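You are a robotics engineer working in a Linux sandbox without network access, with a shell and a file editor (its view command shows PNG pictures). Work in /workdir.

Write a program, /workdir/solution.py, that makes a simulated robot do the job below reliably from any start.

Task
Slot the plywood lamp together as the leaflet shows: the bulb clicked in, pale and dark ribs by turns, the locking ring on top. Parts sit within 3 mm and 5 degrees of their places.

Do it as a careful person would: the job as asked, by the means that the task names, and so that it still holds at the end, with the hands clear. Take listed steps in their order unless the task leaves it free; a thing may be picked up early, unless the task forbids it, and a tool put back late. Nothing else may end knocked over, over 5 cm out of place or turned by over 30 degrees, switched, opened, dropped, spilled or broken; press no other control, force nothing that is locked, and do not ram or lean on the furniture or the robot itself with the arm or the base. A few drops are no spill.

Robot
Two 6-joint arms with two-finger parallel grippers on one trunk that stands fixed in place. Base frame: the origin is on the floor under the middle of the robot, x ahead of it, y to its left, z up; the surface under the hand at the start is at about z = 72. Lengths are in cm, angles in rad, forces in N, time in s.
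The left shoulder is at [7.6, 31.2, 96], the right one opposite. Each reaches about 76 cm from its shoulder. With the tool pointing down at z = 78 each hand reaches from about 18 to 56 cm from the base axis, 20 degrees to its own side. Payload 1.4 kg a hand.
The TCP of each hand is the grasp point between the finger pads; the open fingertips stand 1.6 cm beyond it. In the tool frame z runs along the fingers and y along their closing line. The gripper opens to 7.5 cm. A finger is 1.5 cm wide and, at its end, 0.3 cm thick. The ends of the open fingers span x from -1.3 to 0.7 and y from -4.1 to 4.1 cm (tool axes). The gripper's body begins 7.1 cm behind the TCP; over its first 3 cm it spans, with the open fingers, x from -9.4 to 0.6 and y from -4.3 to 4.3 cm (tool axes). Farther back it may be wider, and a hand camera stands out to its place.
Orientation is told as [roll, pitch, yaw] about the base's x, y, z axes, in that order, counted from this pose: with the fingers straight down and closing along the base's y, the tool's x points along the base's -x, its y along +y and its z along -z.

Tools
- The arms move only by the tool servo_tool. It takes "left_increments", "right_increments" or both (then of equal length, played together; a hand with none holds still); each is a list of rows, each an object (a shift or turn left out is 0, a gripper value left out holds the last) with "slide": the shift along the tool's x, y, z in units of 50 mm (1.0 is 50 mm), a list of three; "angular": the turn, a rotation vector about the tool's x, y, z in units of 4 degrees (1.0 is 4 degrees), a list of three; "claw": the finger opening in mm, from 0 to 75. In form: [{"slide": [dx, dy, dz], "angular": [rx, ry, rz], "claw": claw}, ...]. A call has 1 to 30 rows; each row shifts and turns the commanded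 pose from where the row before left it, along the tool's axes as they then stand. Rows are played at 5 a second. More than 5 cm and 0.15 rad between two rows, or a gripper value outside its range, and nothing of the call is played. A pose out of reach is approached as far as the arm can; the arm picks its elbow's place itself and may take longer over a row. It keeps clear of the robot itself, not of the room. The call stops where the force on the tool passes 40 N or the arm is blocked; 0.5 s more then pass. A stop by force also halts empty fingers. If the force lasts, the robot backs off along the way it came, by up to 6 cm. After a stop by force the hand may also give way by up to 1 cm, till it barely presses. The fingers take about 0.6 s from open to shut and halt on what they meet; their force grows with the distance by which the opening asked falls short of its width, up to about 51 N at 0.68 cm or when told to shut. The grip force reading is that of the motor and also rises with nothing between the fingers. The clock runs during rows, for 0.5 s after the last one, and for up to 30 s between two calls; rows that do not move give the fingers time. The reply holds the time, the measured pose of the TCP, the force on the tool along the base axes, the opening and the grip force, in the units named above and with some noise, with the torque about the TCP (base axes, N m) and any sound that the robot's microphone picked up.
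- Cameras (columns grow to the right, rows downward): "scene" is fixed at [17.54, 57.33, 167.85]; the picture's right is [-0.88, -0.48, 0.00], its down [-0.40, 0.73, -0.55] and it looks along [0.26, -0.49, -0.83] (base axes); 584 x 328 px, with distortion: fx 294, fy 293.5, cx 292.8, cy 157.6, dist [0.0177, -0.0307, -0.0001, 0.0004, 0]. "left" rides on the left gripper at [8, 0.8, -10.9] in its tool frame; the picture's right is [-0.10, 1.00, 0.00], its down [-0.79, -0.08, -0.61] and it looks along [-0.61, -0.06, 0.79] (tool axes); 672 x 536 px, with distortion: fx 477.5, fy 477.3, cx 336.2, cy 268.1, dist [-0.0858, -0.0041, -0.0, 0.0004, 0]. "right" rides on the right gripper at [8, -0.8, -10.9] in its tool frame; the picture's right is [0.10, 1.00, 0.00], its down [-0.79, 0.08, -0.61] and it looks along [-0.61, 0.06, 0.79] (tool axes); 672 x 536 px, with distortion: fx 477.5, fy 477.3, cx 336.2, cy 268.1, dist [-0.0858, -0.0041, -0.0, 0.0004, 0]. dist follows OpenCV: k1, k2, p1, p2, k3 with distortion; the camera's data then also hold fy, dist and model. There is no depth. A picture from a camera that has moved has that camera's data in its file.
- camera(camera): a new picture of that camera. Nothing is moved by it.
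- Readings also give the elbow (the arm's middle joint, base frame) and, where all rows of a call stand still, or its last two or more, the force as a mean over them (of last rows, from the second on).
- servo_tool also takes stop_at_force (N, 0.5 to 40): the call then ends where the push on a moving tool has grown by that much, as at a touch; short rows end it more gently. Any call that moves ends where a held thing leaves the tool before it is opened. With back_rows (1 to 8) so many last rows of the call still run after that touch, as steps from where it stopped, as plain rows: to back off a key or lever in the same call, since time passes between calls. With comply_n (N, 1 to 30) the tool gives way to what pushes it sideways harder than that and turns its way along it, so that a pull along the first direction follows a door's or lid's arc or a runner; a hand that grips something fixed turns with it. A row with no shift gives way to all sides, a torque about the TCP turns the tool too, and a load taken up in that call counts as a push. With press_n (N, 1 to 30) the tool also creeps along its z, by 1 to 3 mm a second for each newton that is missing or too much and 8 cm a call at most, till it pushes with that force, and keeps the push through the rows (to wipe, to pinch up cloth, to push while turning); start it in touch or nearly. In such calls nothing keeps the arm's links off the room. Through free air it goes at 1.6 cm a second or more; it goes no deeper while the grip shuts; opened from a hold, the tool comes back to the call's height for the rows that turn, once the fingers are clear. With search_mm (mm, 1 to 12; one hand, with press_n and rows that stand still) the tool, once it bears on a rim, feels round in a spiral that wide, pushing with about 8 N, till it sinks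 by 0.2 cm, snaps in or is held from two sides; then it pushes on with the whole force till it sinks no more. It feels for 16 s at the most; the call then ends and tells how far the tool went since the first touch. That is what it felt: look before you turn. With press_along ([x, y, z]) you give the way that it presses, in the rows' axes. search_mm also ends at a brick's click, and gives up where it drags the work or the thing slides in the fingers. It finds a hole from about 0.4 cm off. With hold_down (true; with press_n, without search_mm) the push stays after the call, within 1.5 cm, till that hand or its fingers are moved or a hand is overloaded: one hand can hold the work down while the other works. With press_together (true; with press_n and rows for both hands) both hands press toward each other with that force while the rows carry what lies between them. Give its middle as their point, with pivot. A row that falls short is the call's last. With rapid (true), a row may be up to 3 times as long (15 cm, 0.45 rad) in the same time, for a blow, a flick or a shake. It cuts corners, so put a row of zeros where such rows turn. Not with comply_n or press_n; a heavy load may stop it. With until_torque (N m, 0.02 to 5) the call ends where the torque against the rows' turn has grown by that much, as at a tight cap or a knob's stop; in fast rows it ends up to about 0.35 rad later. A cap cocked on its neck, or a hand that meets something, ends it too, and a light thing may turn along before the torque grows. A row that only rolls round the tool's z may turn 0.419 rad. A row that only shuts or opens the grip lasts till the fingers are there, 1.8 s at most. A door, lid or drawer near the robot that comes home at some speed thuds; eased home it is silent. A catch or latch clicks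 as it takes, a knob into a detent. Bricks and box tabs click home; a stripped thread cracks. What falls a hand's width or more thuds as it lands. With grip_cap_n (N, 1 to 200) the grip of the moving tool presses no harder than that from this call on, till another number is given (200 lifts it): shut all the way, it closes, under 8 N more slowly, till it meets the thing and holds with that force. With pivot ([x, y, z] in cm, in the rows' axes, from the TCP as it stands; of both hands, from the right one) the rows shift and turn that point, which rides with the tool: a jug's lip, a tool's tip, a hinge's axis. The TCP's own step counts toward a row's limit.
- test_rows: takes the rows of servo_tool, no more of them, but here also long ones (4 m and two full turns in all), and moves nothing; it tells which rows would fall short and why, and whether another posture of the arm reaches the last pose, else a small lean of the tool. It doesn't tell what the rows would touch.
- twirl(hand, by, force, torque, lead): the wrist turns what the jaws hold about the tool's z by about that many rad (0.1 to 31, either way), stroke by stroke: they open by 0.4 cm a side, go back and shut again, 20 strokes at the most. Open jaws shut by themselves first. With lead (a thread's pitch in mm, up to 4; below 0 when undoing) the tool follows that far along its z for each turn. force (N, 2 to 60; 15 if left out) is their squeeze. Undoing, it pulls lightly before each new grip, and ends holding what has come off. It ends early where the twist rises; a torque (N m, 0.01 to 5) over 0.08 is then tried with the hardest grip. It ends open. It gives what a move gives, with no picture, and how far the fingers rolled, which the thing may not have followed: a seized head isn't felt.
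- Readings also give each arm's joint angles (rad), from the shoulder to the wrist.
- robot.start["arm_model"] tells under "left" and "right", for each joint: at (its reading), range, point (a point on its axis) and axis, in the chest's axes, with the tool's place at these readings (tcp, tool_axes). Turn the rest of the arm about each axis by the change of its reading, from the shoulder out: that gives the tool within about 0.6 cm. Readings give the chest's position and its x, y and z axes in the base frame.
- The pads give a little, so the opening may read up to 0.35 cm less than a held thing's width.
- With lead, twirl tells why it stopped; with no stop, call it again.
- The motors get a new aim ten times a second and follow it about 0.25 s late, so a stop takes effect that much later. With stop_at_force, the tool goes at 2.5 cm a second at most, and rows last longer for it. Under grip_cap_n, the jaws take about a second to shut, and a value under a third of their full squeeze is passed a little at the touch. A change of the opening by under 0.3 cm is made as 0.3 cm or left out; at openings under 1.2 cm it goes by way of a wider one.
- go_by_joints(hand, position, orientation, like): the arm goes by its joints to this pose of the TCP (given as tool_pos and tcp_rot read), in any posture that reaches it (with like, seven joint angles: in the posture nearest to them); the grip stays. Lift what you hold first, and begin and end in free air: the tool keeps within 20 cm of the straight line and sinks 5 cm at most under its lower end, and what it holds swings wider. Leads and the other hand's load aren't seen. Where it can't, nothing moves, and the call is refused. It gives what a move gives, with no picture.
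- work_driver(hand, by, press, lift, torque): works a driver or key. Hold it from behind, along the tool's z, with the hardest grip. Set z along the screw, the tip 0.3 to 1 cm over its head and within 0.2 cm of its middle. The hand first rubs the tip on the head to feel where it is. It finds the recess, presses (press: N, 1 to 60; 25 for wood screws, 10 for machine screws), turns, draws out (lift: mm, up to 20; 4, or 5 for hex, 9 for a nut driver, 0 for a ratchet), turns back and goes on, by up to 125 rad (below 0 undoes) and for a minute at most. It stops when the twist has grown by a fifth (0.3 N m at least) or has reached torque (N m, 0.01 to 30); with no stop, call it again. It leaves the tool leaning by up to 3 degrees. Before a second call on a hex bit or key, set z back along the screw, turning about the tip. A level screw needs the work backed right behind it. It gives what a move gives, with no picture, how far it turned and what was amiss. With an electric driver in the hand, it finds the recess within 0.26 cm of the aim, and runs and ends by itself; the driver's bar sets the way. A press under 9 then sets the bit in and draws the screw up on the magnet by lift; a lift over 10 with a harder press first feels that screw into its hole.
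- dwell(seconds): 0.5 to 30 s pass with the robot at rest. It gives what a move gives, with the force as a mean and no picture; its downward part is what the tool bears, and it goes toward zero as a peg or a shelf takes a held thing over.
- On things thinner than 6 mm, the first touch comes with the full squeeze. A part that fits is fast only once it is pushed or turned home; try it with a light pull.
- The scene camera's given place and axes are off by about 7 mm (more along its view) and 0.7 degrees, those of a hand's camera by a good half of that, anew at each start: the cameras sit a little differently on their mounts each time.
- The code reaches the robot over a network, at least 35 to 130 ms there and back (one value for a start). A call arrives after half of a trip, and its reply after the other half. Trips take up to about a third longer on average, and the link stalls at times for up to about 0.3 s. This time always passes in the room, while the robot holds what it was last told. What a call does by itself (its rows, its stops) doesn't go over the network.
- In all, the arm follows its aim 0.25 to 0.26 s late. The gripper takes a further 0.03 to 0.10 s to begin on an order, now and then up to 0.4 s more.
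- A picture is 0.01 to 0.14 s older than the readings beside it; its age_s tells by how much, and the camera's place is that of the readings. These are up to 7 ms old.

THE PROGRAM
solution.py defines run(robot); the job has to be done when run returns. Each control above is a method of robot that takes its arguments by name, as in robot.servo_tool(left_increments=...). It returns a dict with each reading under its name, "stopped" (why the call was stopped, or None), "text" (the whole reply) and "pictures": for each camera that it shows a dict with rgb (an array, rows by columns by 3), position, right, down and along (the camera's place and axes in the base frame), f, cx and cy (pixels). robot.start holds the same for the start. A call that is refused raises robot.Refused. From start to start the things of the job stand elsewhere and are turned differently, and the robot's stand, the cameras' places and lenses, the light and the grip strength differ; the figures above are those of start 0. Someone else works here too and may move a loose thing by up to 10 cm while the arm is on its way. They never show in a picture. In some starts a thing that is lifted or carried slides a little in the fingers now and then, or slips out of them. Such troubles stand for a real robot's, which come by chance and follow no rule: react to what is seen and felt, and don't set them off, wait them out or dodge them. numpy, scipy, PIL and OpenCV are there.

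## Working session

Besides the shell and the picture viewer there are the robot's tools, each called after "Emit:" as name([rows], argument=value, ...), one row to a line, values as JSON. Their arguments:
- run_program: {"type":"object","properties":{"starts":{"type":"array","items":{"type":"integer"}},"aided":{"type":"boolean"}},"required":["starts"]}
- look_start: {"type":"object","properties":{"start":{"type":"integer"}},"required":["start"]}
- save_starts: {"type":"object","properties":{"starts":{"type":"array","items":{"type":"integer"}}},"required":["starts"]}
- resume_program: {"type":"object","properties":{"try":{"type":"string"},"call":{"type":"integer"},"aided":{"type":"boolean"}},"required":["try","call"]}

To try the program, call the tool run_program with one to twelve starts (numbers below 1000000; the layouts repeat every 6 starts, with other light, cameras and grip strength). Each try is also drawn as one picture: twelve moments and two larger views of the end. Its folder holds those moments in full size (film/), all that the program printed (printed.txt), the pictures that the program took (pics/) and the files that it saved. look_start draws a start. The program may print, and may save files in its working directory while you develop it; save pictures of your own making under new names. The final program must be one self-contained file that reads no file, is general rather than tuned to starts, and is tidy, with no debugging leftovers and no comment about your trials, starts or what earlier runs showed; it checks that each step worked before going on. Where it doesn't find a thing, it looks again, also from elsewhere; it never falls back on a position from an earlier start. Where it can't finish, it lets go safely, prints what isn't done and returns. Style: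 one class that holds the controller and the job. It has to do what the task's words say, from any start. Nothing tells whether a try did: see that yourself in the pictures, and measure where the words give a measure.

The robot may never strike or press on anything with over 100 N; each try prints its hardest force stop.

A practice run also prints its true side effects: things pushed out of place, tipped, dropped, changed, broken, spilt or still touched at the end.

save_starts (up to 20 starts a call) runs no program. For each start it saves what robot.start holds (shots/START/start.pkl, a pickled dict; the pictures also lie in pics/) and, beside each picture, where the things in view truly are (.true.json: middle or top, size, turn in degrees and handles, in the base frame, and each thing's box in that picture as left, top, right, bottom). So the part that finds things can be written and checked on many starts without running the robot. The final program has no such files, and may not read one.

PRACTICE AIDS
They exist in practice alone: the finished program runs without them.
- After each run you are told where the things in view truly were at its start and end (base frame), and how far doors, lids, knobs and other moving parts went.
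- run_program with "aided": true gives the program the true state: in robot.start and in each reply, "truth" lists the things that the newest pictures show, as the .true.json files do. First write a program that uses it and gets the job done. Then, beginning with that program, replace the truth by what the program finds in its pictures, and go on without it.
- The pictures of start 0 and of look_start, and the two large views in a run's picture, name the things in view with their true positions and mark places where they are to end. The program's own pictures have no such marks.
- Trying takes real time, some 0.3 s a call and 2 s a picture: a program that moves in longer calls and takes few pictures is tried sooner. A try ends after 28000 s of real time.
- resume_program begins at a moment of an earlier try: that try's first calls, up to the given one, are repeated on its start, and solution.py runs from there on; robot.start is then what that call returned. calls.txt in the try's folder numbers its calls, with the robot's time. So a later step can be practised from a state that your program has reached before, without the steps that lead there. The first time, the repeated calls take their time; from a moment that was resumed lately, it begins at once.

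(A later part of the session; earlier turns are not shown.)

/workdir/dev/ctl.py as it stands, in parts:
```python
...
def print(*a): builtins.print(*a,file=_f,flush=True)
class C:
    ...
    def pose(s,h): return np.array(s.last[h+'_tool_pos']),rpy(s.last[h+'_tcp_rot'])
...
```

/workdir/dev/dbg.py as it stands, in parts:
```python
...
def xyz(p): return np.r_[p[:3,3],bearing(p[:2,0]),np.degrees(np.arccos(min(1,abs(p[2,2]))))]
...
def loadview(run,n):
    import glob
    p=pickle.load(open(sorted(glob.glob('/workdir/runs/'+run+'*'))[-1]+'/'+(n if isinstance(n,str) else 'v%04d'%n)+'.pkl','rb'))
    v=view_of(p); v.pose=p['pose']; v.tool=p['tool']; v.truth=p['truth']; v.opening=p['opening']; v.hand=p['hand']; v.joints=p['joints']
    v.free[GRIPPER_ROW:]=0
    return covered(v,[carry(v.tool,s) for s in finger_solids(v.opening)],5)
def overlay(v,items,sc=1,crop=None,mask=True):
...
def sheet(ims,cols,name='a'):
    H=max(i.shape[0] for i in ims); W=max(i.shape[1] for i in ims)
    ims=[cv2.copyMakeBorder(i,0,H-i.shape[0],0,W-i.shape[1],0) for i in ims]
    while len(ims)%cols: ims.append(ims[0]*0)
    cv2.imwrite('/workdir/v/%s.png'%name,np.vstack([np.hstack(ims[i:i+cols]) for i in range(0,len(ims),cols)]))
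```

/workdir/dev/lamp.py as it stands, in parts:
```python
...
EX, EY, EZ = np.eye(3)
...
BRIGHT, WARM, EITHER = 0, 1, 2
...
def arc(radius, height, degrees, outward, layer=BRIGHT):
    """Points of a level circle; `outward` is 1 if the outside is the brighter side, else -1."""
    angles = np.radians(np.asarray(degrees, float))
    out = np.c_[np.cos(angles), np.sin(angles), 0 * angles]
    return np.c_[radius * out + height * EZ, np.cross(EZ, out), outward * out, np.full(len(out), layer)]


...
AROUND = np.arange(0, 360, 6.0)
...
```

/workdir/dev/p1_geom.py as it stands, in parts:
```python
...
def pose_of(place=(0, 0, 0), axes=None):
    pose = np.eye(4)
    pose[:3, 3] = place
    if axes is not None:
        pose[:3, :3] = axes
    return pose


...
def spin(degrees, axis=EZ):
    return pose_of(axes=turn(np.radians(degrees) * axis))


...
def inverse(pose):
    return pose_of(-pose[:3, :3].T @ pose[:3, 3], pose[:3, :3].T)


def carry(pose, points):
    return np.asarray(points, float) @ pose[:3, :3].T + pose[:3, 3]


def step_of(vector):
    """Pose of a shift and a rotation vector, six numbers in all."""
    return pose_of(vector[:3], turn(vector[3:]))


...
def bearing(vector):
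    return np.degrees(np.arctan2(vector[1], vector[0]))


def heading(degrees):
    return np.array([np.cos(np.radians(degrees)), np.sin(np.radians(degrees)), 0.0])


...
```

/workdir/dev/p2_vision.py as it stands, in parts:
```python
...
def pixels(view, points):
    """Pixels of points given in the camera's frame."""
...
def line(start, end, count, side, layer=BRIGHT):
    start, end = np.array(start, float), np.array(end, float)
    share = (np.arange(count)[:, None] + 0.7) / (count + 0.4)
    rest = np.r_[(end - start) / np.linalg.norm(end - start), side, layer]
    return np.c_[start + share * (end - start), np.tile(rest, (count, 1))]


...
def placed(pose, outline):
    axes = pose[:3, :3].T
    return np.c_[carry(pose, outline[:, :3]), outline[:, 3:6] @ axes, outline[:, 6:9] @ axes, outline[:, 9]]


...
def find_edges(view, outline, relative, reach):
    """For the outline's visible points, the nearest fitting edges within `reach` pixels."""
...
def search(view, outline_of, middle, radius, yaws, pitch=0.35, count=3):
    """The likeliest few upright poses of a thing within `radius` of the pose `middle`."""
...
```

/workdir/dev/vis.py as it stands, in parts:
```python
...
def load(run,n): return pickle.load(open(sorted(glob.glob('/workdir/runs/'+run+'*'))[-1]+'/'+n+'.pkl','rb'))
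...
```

View /workdir/v/a.png

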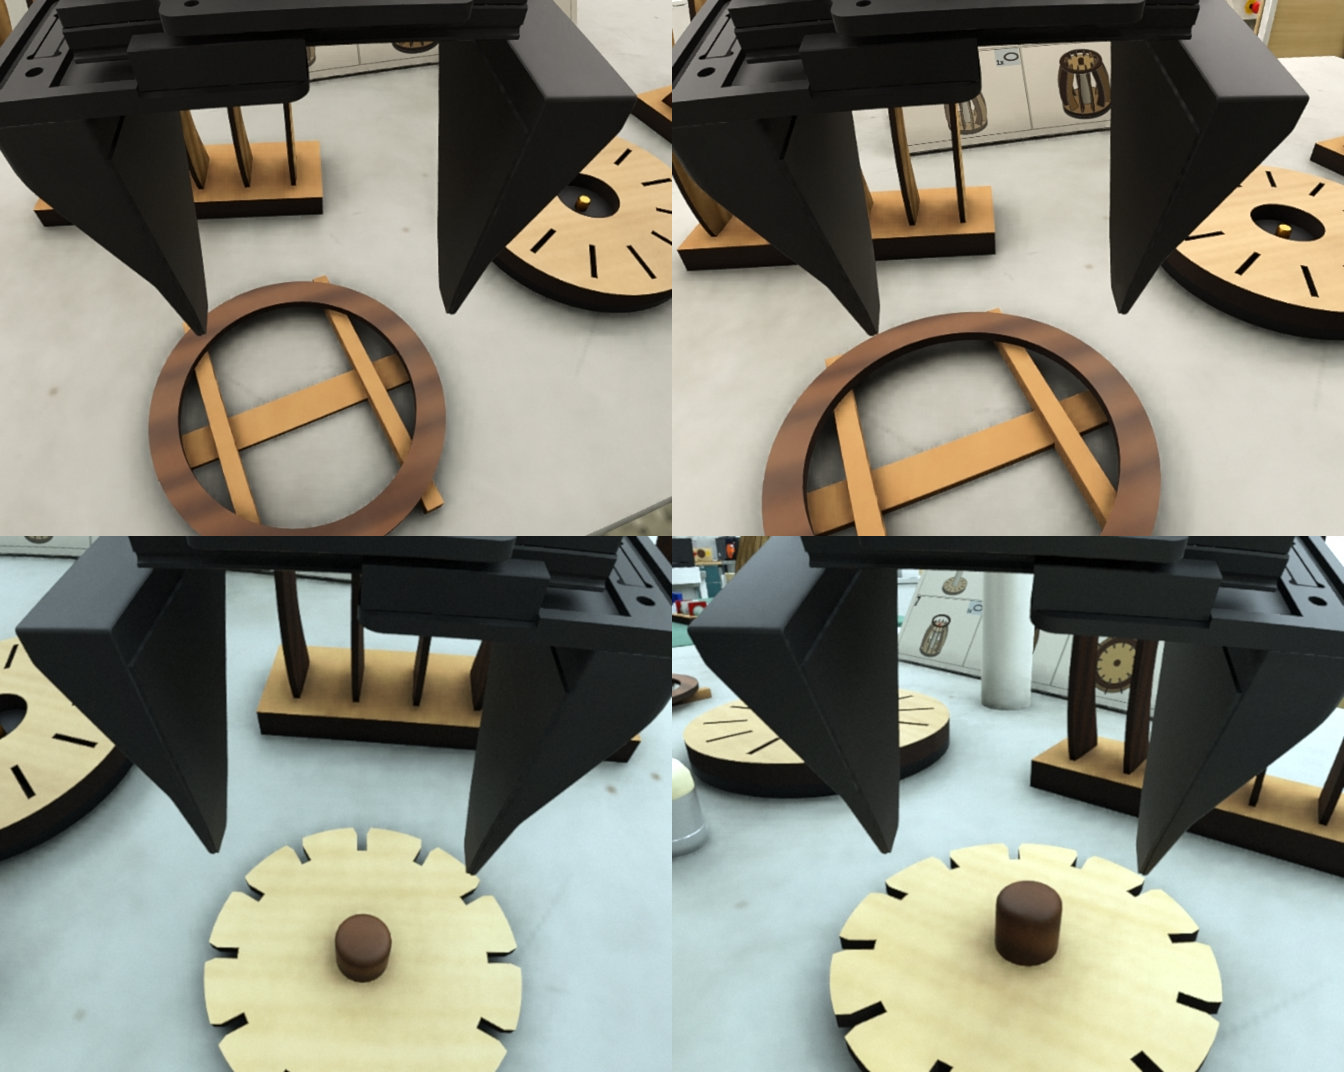

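View /workdir/v/b.png

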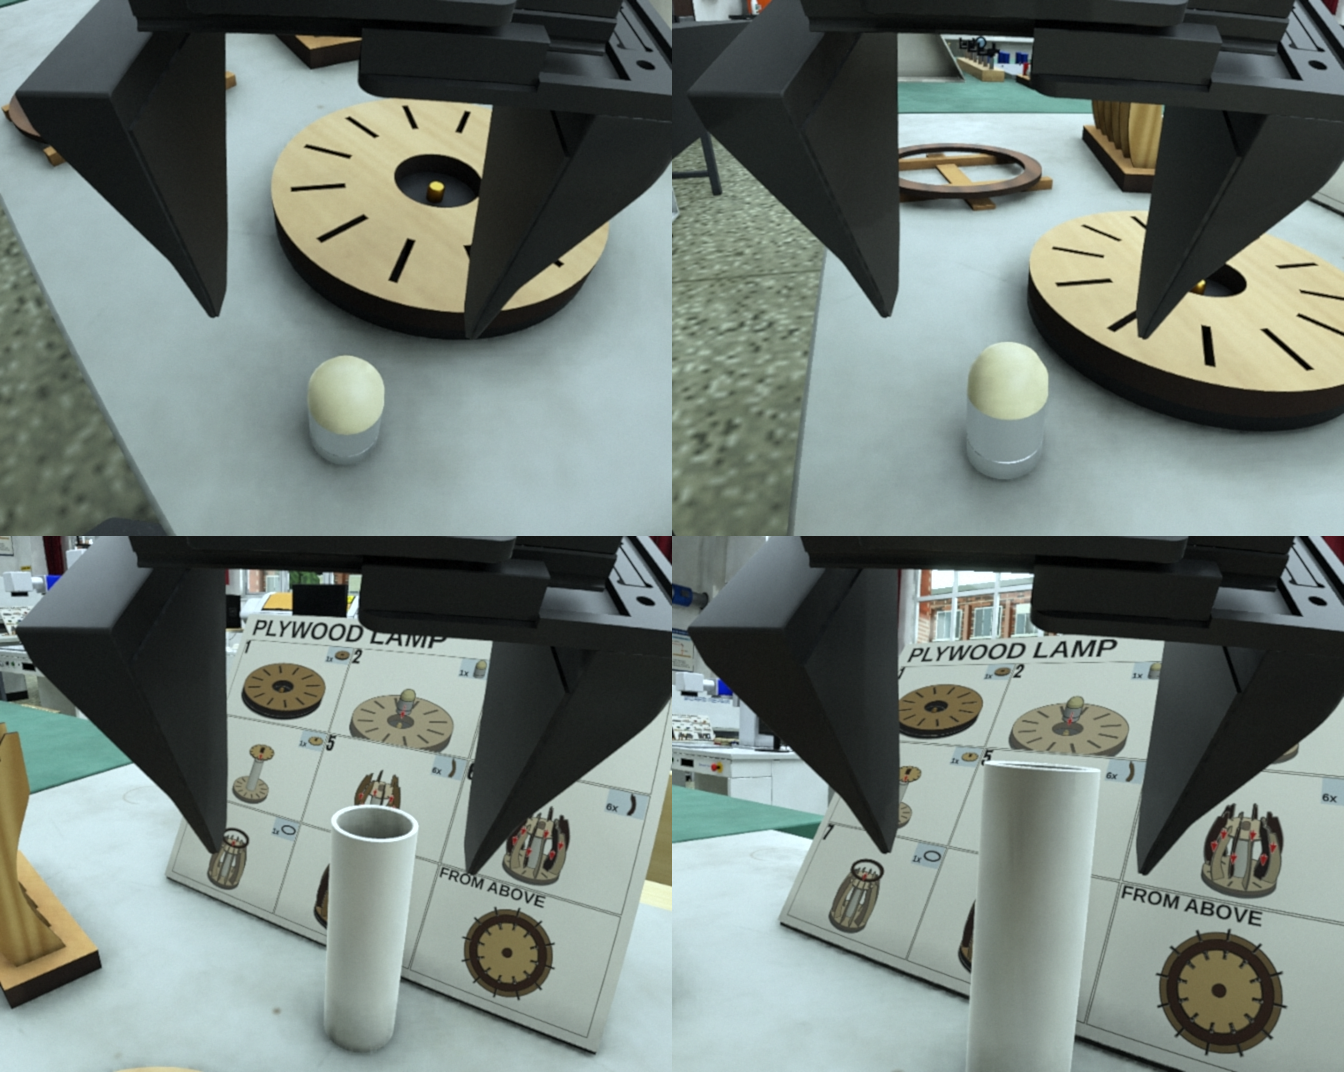

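View /workdir/v/c.png

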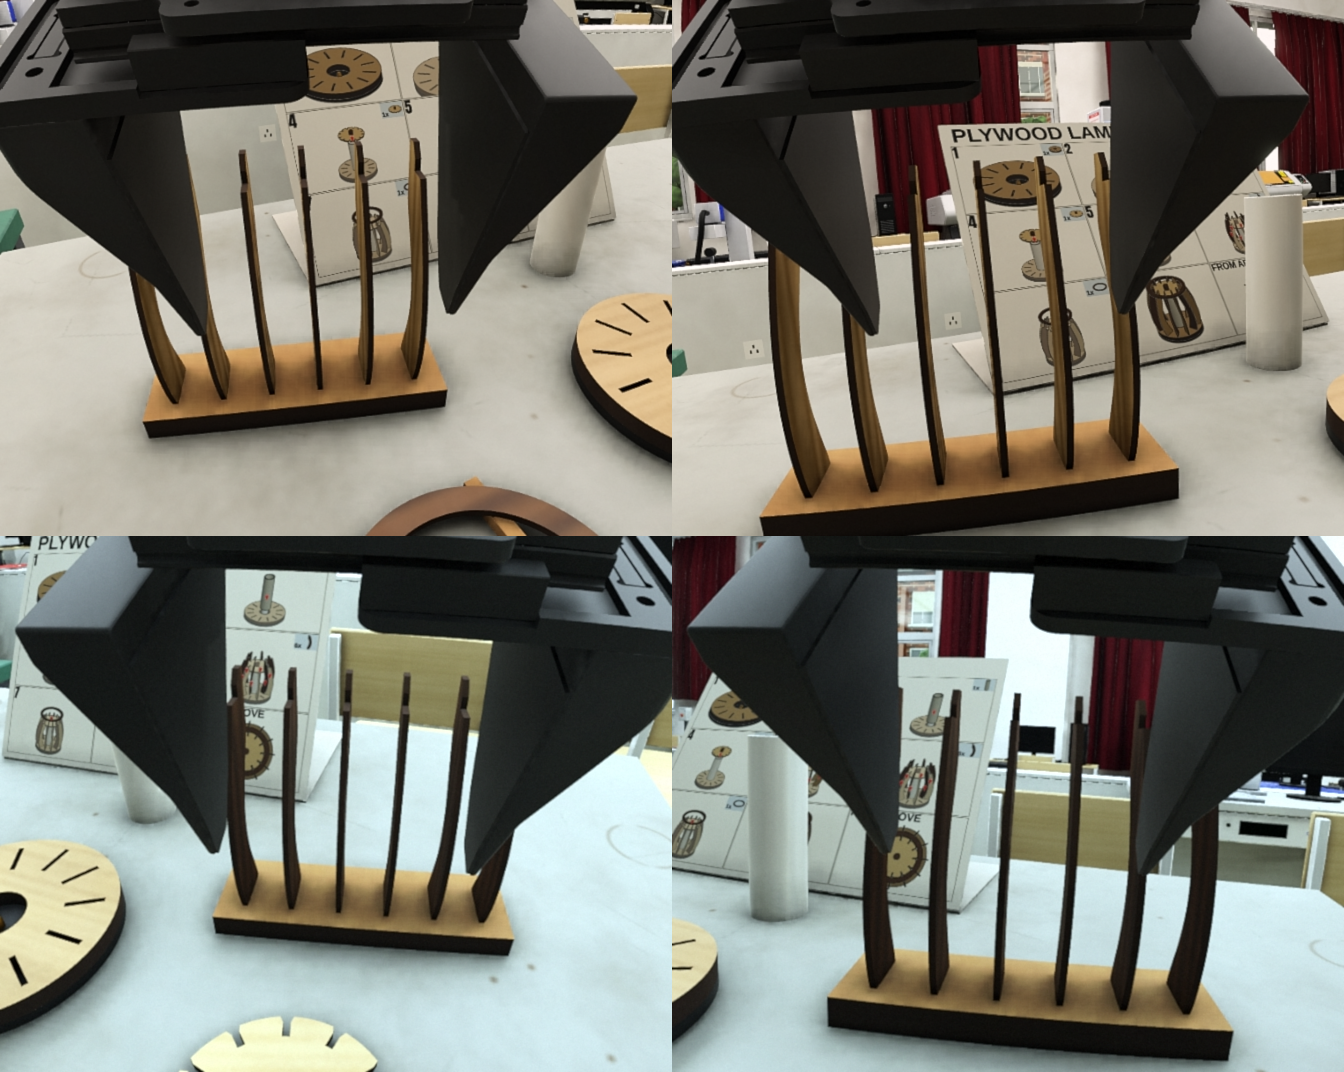

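```bash
cd /workdir; python3 - <<'E'
import pickle,cv2,numpy as np
ims=[]
for s in range(18):
    p=pickle.load(open(f'shots/{s}/start.pkl','rb'))
    im=p['pictures']['right']['rgb'][...,::-1]
    im=cv2.resize(cv2.rotate(im,cv2.ROTATE_180),None,fx=.36,fy=.36,interpolation=cv2.INTER_AREA)
    cv2.putText(im,str(s),(5,20),0,0.6,(0,255,255),2); ims.append(im)
cv2.imwrite('v/a.png',np.vstack([np.hstack(ims[i:i+6]) for i in range(0,18,6)]))
ims=[]
for s in range(6):
    p=pickle.load(open(f'shots/{s}/start.pkl','rb'))
    im=p['pictures']['scene']['rgb'][...,::-1].copy()
    cv2.putText(im,str(s),(5,20),0,0.6,(0,255,255),2); ims.append(im)
cv2.imwrite('v/b.png',np.vstack([np.hstack(ims[i:i+2]) for i in range(0,6,2)]))
E
```

```text
(no output)
```

View /workdir/v/a.png

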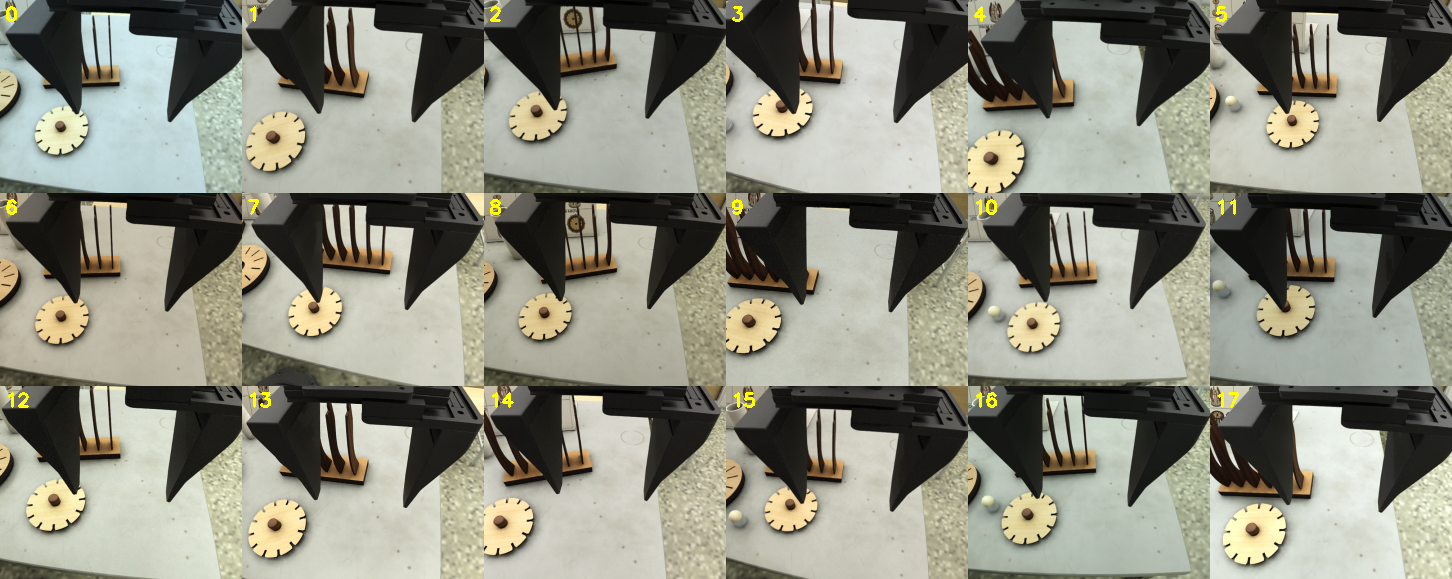

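View /workdir/v/b.png

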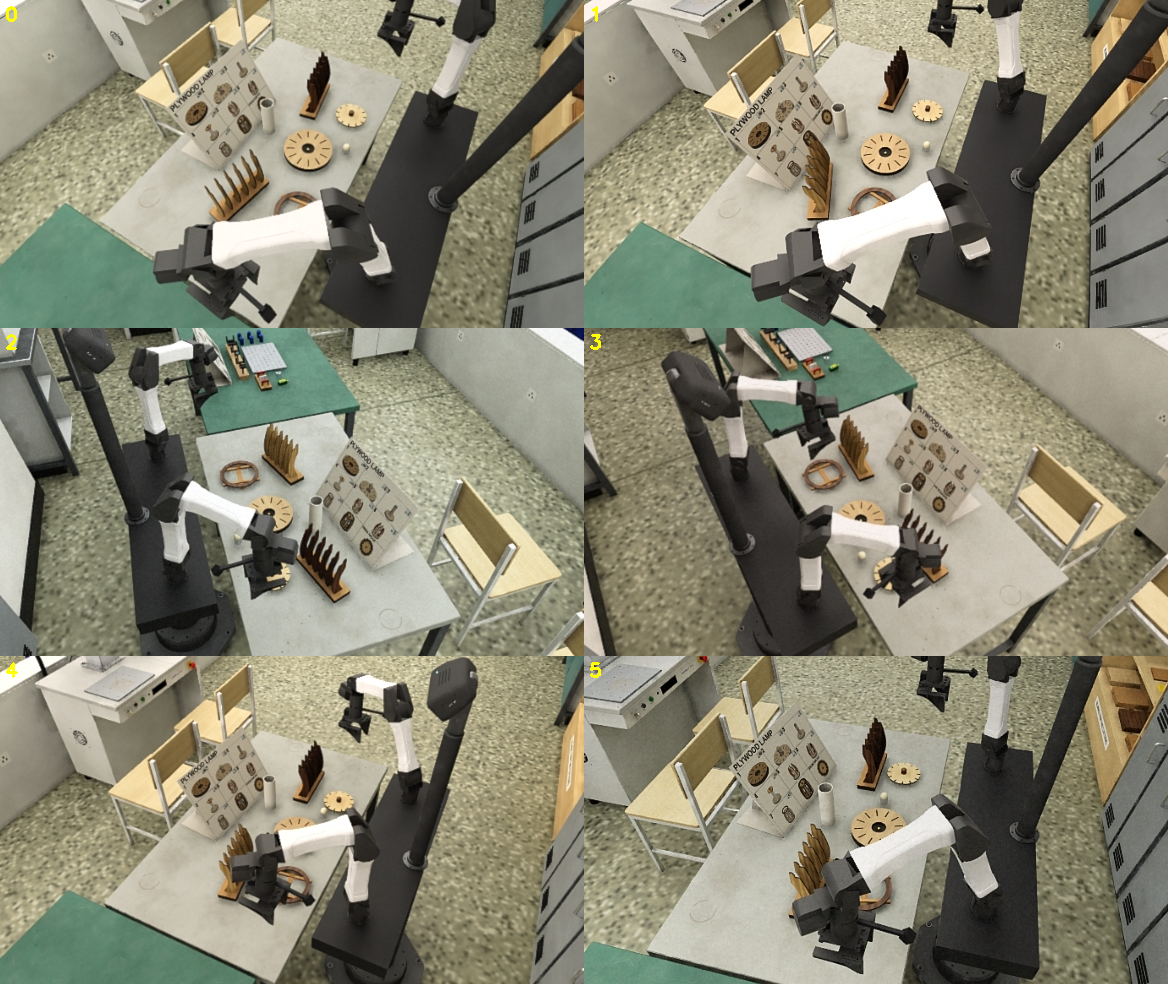

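```bash
mkdir -p /tmp/w; cd /workdir; cat > dev/meas.py <<'E'
import sys; sys.path.insert(0,'/workdir/dev')
from dbg import *
def pfit(views, outline, params, pose, slack, pslack, reaches=(10,6,4,3,2,2), own=(0.1,0.1,0.1,.2,.2,.2)):
    "joint fit of shape parameters, object pose and small per-view corrections"
    n=len(params); x=np.zeros(n+6+6*len(views)); p0=np.array(params,float)
    sc=np.r_[pslack,np.array(slack)*np.r_[1,1,1,np.radians([1,1,1])],np.tile(np.array(own)*np.r_[1,1,1,np.radians([1,1,1])],len(views))]
    def po(x,i): return pose@step_of(x[n:n+6])@step_of(x[n+6+6*i:n+12+6*i])
    for reach in reaches:
        data=[]
        for i,v in enumerate(views):
            P=po(x,i); eye=(inverse(P)@v.pose)[:3,3]; o=outline(p0+x[:n],eye); rel=inverse(v.pose)@P
            m=find_edges(v,o,rel,reach)
            idx=[int(np.argmin(np.linalg.norm(o[:,:3]-p,axis=1))) for p in m.points]
            data.append((eye,idx,m))
        def res(x):
            r=[]
            for i,(v,(eye,idx,m)) in enumerate(zip(views,data)):
                o=outline(p0+x[:n],eye)[idx]
                r.append(((pixels(v,carry(inverse(v.pose)@po(x,i),o[:,:3]))-m.target)*m.normal).sum(1))
            return np.concatenate(r)
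        s=0.15*reach+0.1
        def tot(x):
            r=res(x)/s; return np.r_[np.sign(r)*np.sqrt(np.log1p(r*r)),x/sc]
        x=least_squares(tot,x,x_scale=sc).x
    r=res(x)
    print('params',np.round(p0+x[:n],3).tolist(),'pose',xyz(pose@step_of(x[n:n+6])),'hits',(abs(r)<1).sum(),'/',sum(d[2].seen for d in data),'med',np.median(abs(r)).round(2))
    return p0+x[:n],[po(x,i) for i in range(len(views))]
E
cat > /tmp/w/m1.py <<'E'
import sys; sys.path.insert(0,'/workdir/dev')
from meas import *
def cyl(radius,z0,z1,eye,count,outward,layer):
    d=np.hypot(*eye[:2]); a=np.degrees(np.arccos(min(radius/d,1)))
    return np.vstack([line(radius*heading(b)+z0*EZ,radius*heading(b)+z1*EZ,count,outward*heading(b),layer) for b in (bearing(eye)+a,bearing(eye)-a)])
def wheel(p,eye):
    R,ri,w,rc,wc,kr,kh,th=p
    one=[arc(R,0,[7,11,15,19,23],-1,WARM)]
    pcs=[]
    for k in range(12):
        e=carry(spin(-30*k),eye)
        one=[arc(R,0,[7,11,15,19,23],-1,WARM if heading(15)@e<R+1 else BRIGHT),arc(ri,0,[0],-1,EITHER)]
        for s in(1,-1):
            one+=[line((ri,s*w/2,0),(rc,s*w/2,0),3,s*EY,EITHER),line((rc,s*w/2,0),(np.sqrt(R*R-wc*wc/4),s*wc/2,0),2,s*EY,EITHER)]
        if heading(15)@e>R+4: one+=[arc(R,-th,[7,11,15,19,23],1)]
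        pcs.append(placed(spin(30*k),np.vstack(one)))
    b=bearing(eye)
    pcs+=[cyl(kr,0.2,kh-.4,eye,6,1,BRIGHT),arc(kr,0,b+np.arange(-60,61,15),1),arc(kr-.1,kh-.1,b+180+np.arange(-60,61,15),1)]
    return np.vstack(pcs)
vs=[loadview('006',n) for n in('wheel1','wheel2')]
g=pose_of([36.1-.26,-30.15,73.4])@spin(-76)
g=search(vs[0],lambda e:wheel([6.5,5.35,.45,6.1,.9,1,2,.6],e),g,2,range(0,30,3))[0]; print(xyz(g))
p,P=pfit(vs,wheel,[6.5,5.35,.45,6.1,.9,1,2,.6],g,(1,1,1,1,1,5),[.003,.3,.3,.3,.3,.3,.5,.4])
ims=[overlay(v,[(lambda e:wheel(p,e),q)],2,(130,0,380,260)) for v,q in zip(vs,P)]
def ring(p,eye):
    R,ri,th=p
    A=AROUND; far=np.array([heading(a)@eye for a in A])
    return np.vstack([arc(R,0,A[far<R],-1,WARM),arc(ri,0,A[far>ri],1,WARM),arc(ri,0,A[far<ri-6],1),arc(ri,-th,A[far<ri-6],-1)])
vs=[loadview('006',n) for n in('ring1','ring2')]
g=pose_of([34.6,22,73.6])
g=search(vs[0],lambda e:ring([8.3,6.8,.6],e),g,2,[0])[0]; print(xyz(g))
p,P=pfit(vs,ring,[8.3,6.8,.6],g,(1,1,1,1,1,.01),[.003,.3,.3])
ims+=[overlay(v,[(lambda e:ring(p,e),q)],2,(170,0,380,260)) for v,q in zip(vs,P)]
sheet(ims,2)
E
python3 /tmp/w/m1.py
```

```text
[ 35.59 -30.4   73.4  -76.     0.  ]
params [6.5, 5.154, 0.46, 6.084, 0.892, 1.084, 2.022, 0.6] pose [ 35.69 -30.38  73.26 -76.14   0.68] hits 342 / 346 med 0.12
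[33.65 22.1  73.6   0.    0.  ]Traceback (most recent call last):
  File "/tmp/w/m1.py", line 32, in <module>
    p,P=pfit(vs,ring,[8.3,6.8,.6],g,(1,1,1,1,1,.01),[.003,.3,.3])
        ~~~~^^^^^^^^^^^^^^^^^^^^^^^^^^^^^^^^^^^^^^^^^^^^^^^^^^^^^
  File "/workdir/dev/meas.py", line 24, in pfit
    x=least_squares(tot,x,x_scale=sc).x
      ~~~~~~~~~~~~~^^^^^^^^^^^^^^^^^^
    return func(*args, **kwargs)
    result = trf(vector_fun.fun, vector_fun.jac, x0, f0, J0, lb, ub, ftol, xtol,
                 gtol, max_nfev, x_scale, loss_function, tr_solver,
                 tr_options.copy(), verbose, callback=callback_wrapped)
    return trf_no_bounds(
        fun, jac, x0, f0, J0, ftol, xtol, gtol, max_nfev, x_scale,
        loss_function, tr_solver, tr_options, verbose, callback=callback)
    f_new = fun(x_new)
    self._update_fun()
    ~~~~~~~~~~~~~~~~^^
    self.f = self.fun_wrapped(xp_copy(self.x))
             ~~~~~~~~~~~~~~~~^^^^^^^^^^^^^^^^^
    return np.atleast_1d(self.fun(x))
                         ~~~~~~~~^^^
    return self.f(x, *self.args, **self.kwargs)
           ~~~~~~^^^^^^^^^^^^^^^^^^^^^^^^^^^^^^
  File "/workdir/dev/meas.py", line 23, in tot
    r=res(x)/s; return np.r_[np.sign(r)*np.sqrt(np.log1p(r*r)),x/sc]
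      ~~~^^^
  File "/workdir/dev/meas.py", line 18, in res
    o=outline(p0+x[:n],eye)[idx]
      ~~~~~~~~~~~~~~~~~~~~~^^^^^
IndexError: index 127 is out of bounds for axis 0 with size 127
```

View /workdir/v/a.png

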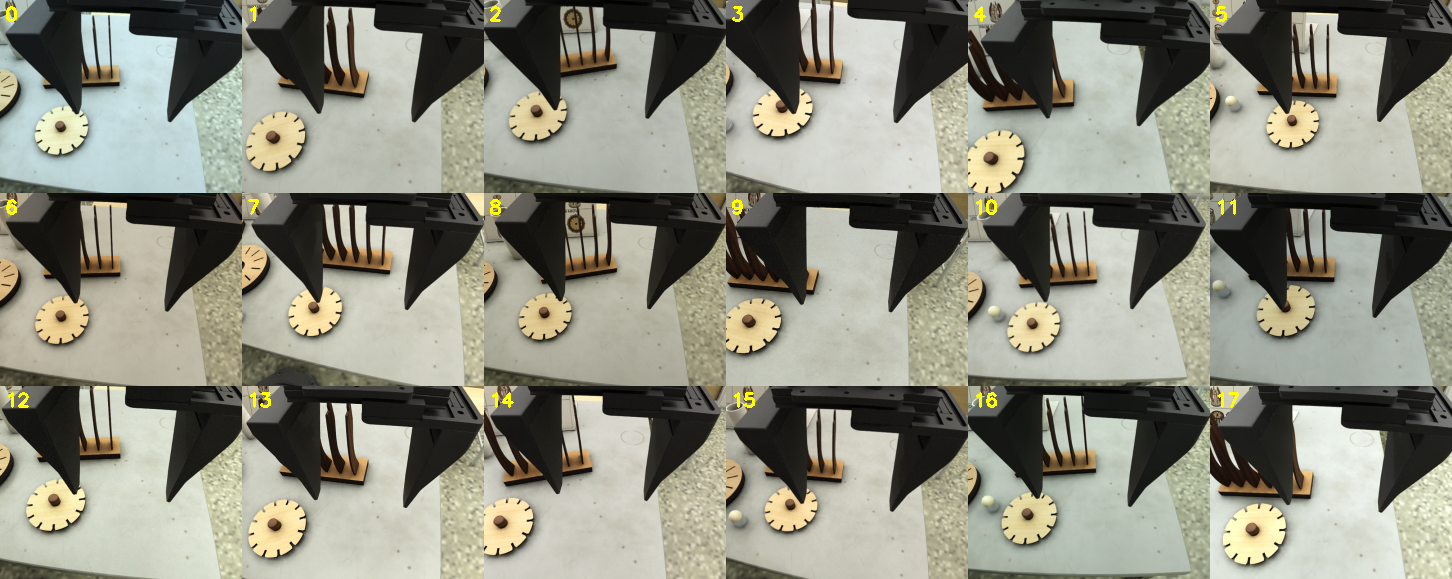

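```bash
cd /workdir; cat > /tmp/w/m2.py <<'E'
import sys; sys.path.insert(0,'/workdir/dev')
from meas import *
def cyl(radius,z0,z1,eye,count,outward,layer):
    d=np.hypot(*eye[:2]); a=np.degrees(np.arccos(min(radius/d,1)))
    return np.vstack([line(radius*heading(b)+z0*EZ,radius*heading(b)+z1*EZ,count,outward*heading(b),layer) for b in (bearing(eye)+a,bearing(eye)-a)])
def ring(p,eye):
    R,ri,th=p
    A=AROUND; far=np.array([heading(a)@eye for a in A])
    return np.vstack([arc(R,0,A[far<8],1,EITHER),arc(ri,0,A[far>7],1,EITHER),arc(ri,0,A[far<1],1),arc(ri,-th,A[far<1],-1)])
vs=[loadview('006',n) for n in('ring1','ring2')]
g=pose_of([34.6,22,73.6])
g=search(vs[0],lambda e:ring([8.3,6.8,.6],e),g,2,[0])[0]; print(xyz(g))
p,P=pfit(vs,ring,[8.3,6.8,.6],g,(1,1,1,1,1,.01),[.003,.3,.3])
ims=[overlay(v,[(lambda e:ring(p,e),q)],2,(170,0,380,260)) for v,q in zip(vs,P)][:1]
def dome(radius,height,eye,degs,layer):
    c=height*EZ; d=eye-c; L=np.linalg.norm(d); d=d/L
    side=np.cross(EZ,d); side/=np.linalg.norm(side); up=np.cross(d,side)
    a=np.radians(degs)[:,None]; out=np.cos(a)*up+np.sin(a)*side
    k=radius/L
    return np.c_[c+radius*(k*d+np.sqrt(1-k*k)*out),np.cross(d,out),-out,np.full(len(a),layer)]
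def bulb(p,eye):
    r,h,r2,h2,r3,h3=p; b=bearing(eye)
    return np.vstack([dome(r,h,eye,np.arange(-80,81,8.),WARM),arc(r2,h2,b+np.arange(-70,71,10),-1,WARM),cyl(r3,1.2,3,eye,8,1,EITHER),arc(h3,0,b+np.arange(-70,71,10),1,EITHER)])
vs=[loadview('006',n) for n in('bulb1','bulb2')]
p0=[1.5,3.3,1.5,3.3,1.5,1.4]
g=search(vs[0],lambda e:bulb(p0,e)[:36],pose_of([30.9,-11.8,72]),2,[0],.2)[0]; print(xyz(g))
p,P=pfit(vs,bulb,p0,g,(1,1,.05,.1,.1,.01),[.3,1,.3,1,.3,.3],reaches=(15,10,6,4,3,2,2),own=(.05,.05,.05,.1,.1,.1))
ims+=[overlay(v,[(lambda e:bulb(p,e),q)],4,(240,50,190,160)) for v,q in zip(vs,P)]
def tube(p,eye):
    R,ri,L=p; b=bearing(eye)
    pcs=[cyl(R,-L+.3,-.3,eye,20,1,EITHER),arc(R,-L,b+np.arange(-70,71,10),1,EITHER),arc(R,0,b+np.arange(0,360,15),-1),arc(ri,0,b+np.arange(0,360,15),1)]
    return np.vstack(pcs)
vs=[loadview('006',n) for n in('tube1','tube2')]
p0=[2.5,2.1,16]
g=search(vs[0],lambda e:tube(p0,e),pose_of([62.9,-6.5,88]),3,[0],.2)[0]; print(xyz(g))
p,P=pfit(vs[:1],tube,p0,g,(1,1,1,1,1,.01),[.01,.3,.01])
ims+=[overlay(vs[0],[(lambda e:tube(p,e),P[0])],2,(130,0,380,300))]
sheet(ims,2)
E
python3 /tmp/w/m2.py
```

```text
[33.65 22.1  73.6   0.    0.  ]
params [8.3, 6.671, 0.583] pose [33.92 22.05 73.36  0.    0.46] hits 214 / 227 med 0.09
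[ 30.5 -11.8  72.    0.    0. ]
params [1.395, 3.283, 1.387, 2.939, 1.391, 1.36] pose [ 30.38 -11.82  72.02   0.     0.18] hits 117 / 134 med 0.22
[62.5 -7.1 88.   0.   0. ]
params [2.508, 2.146, 15.999] pose [62.68 -7.03 87.83  0.    0.28] hits 95 / 103 med 0.27
```

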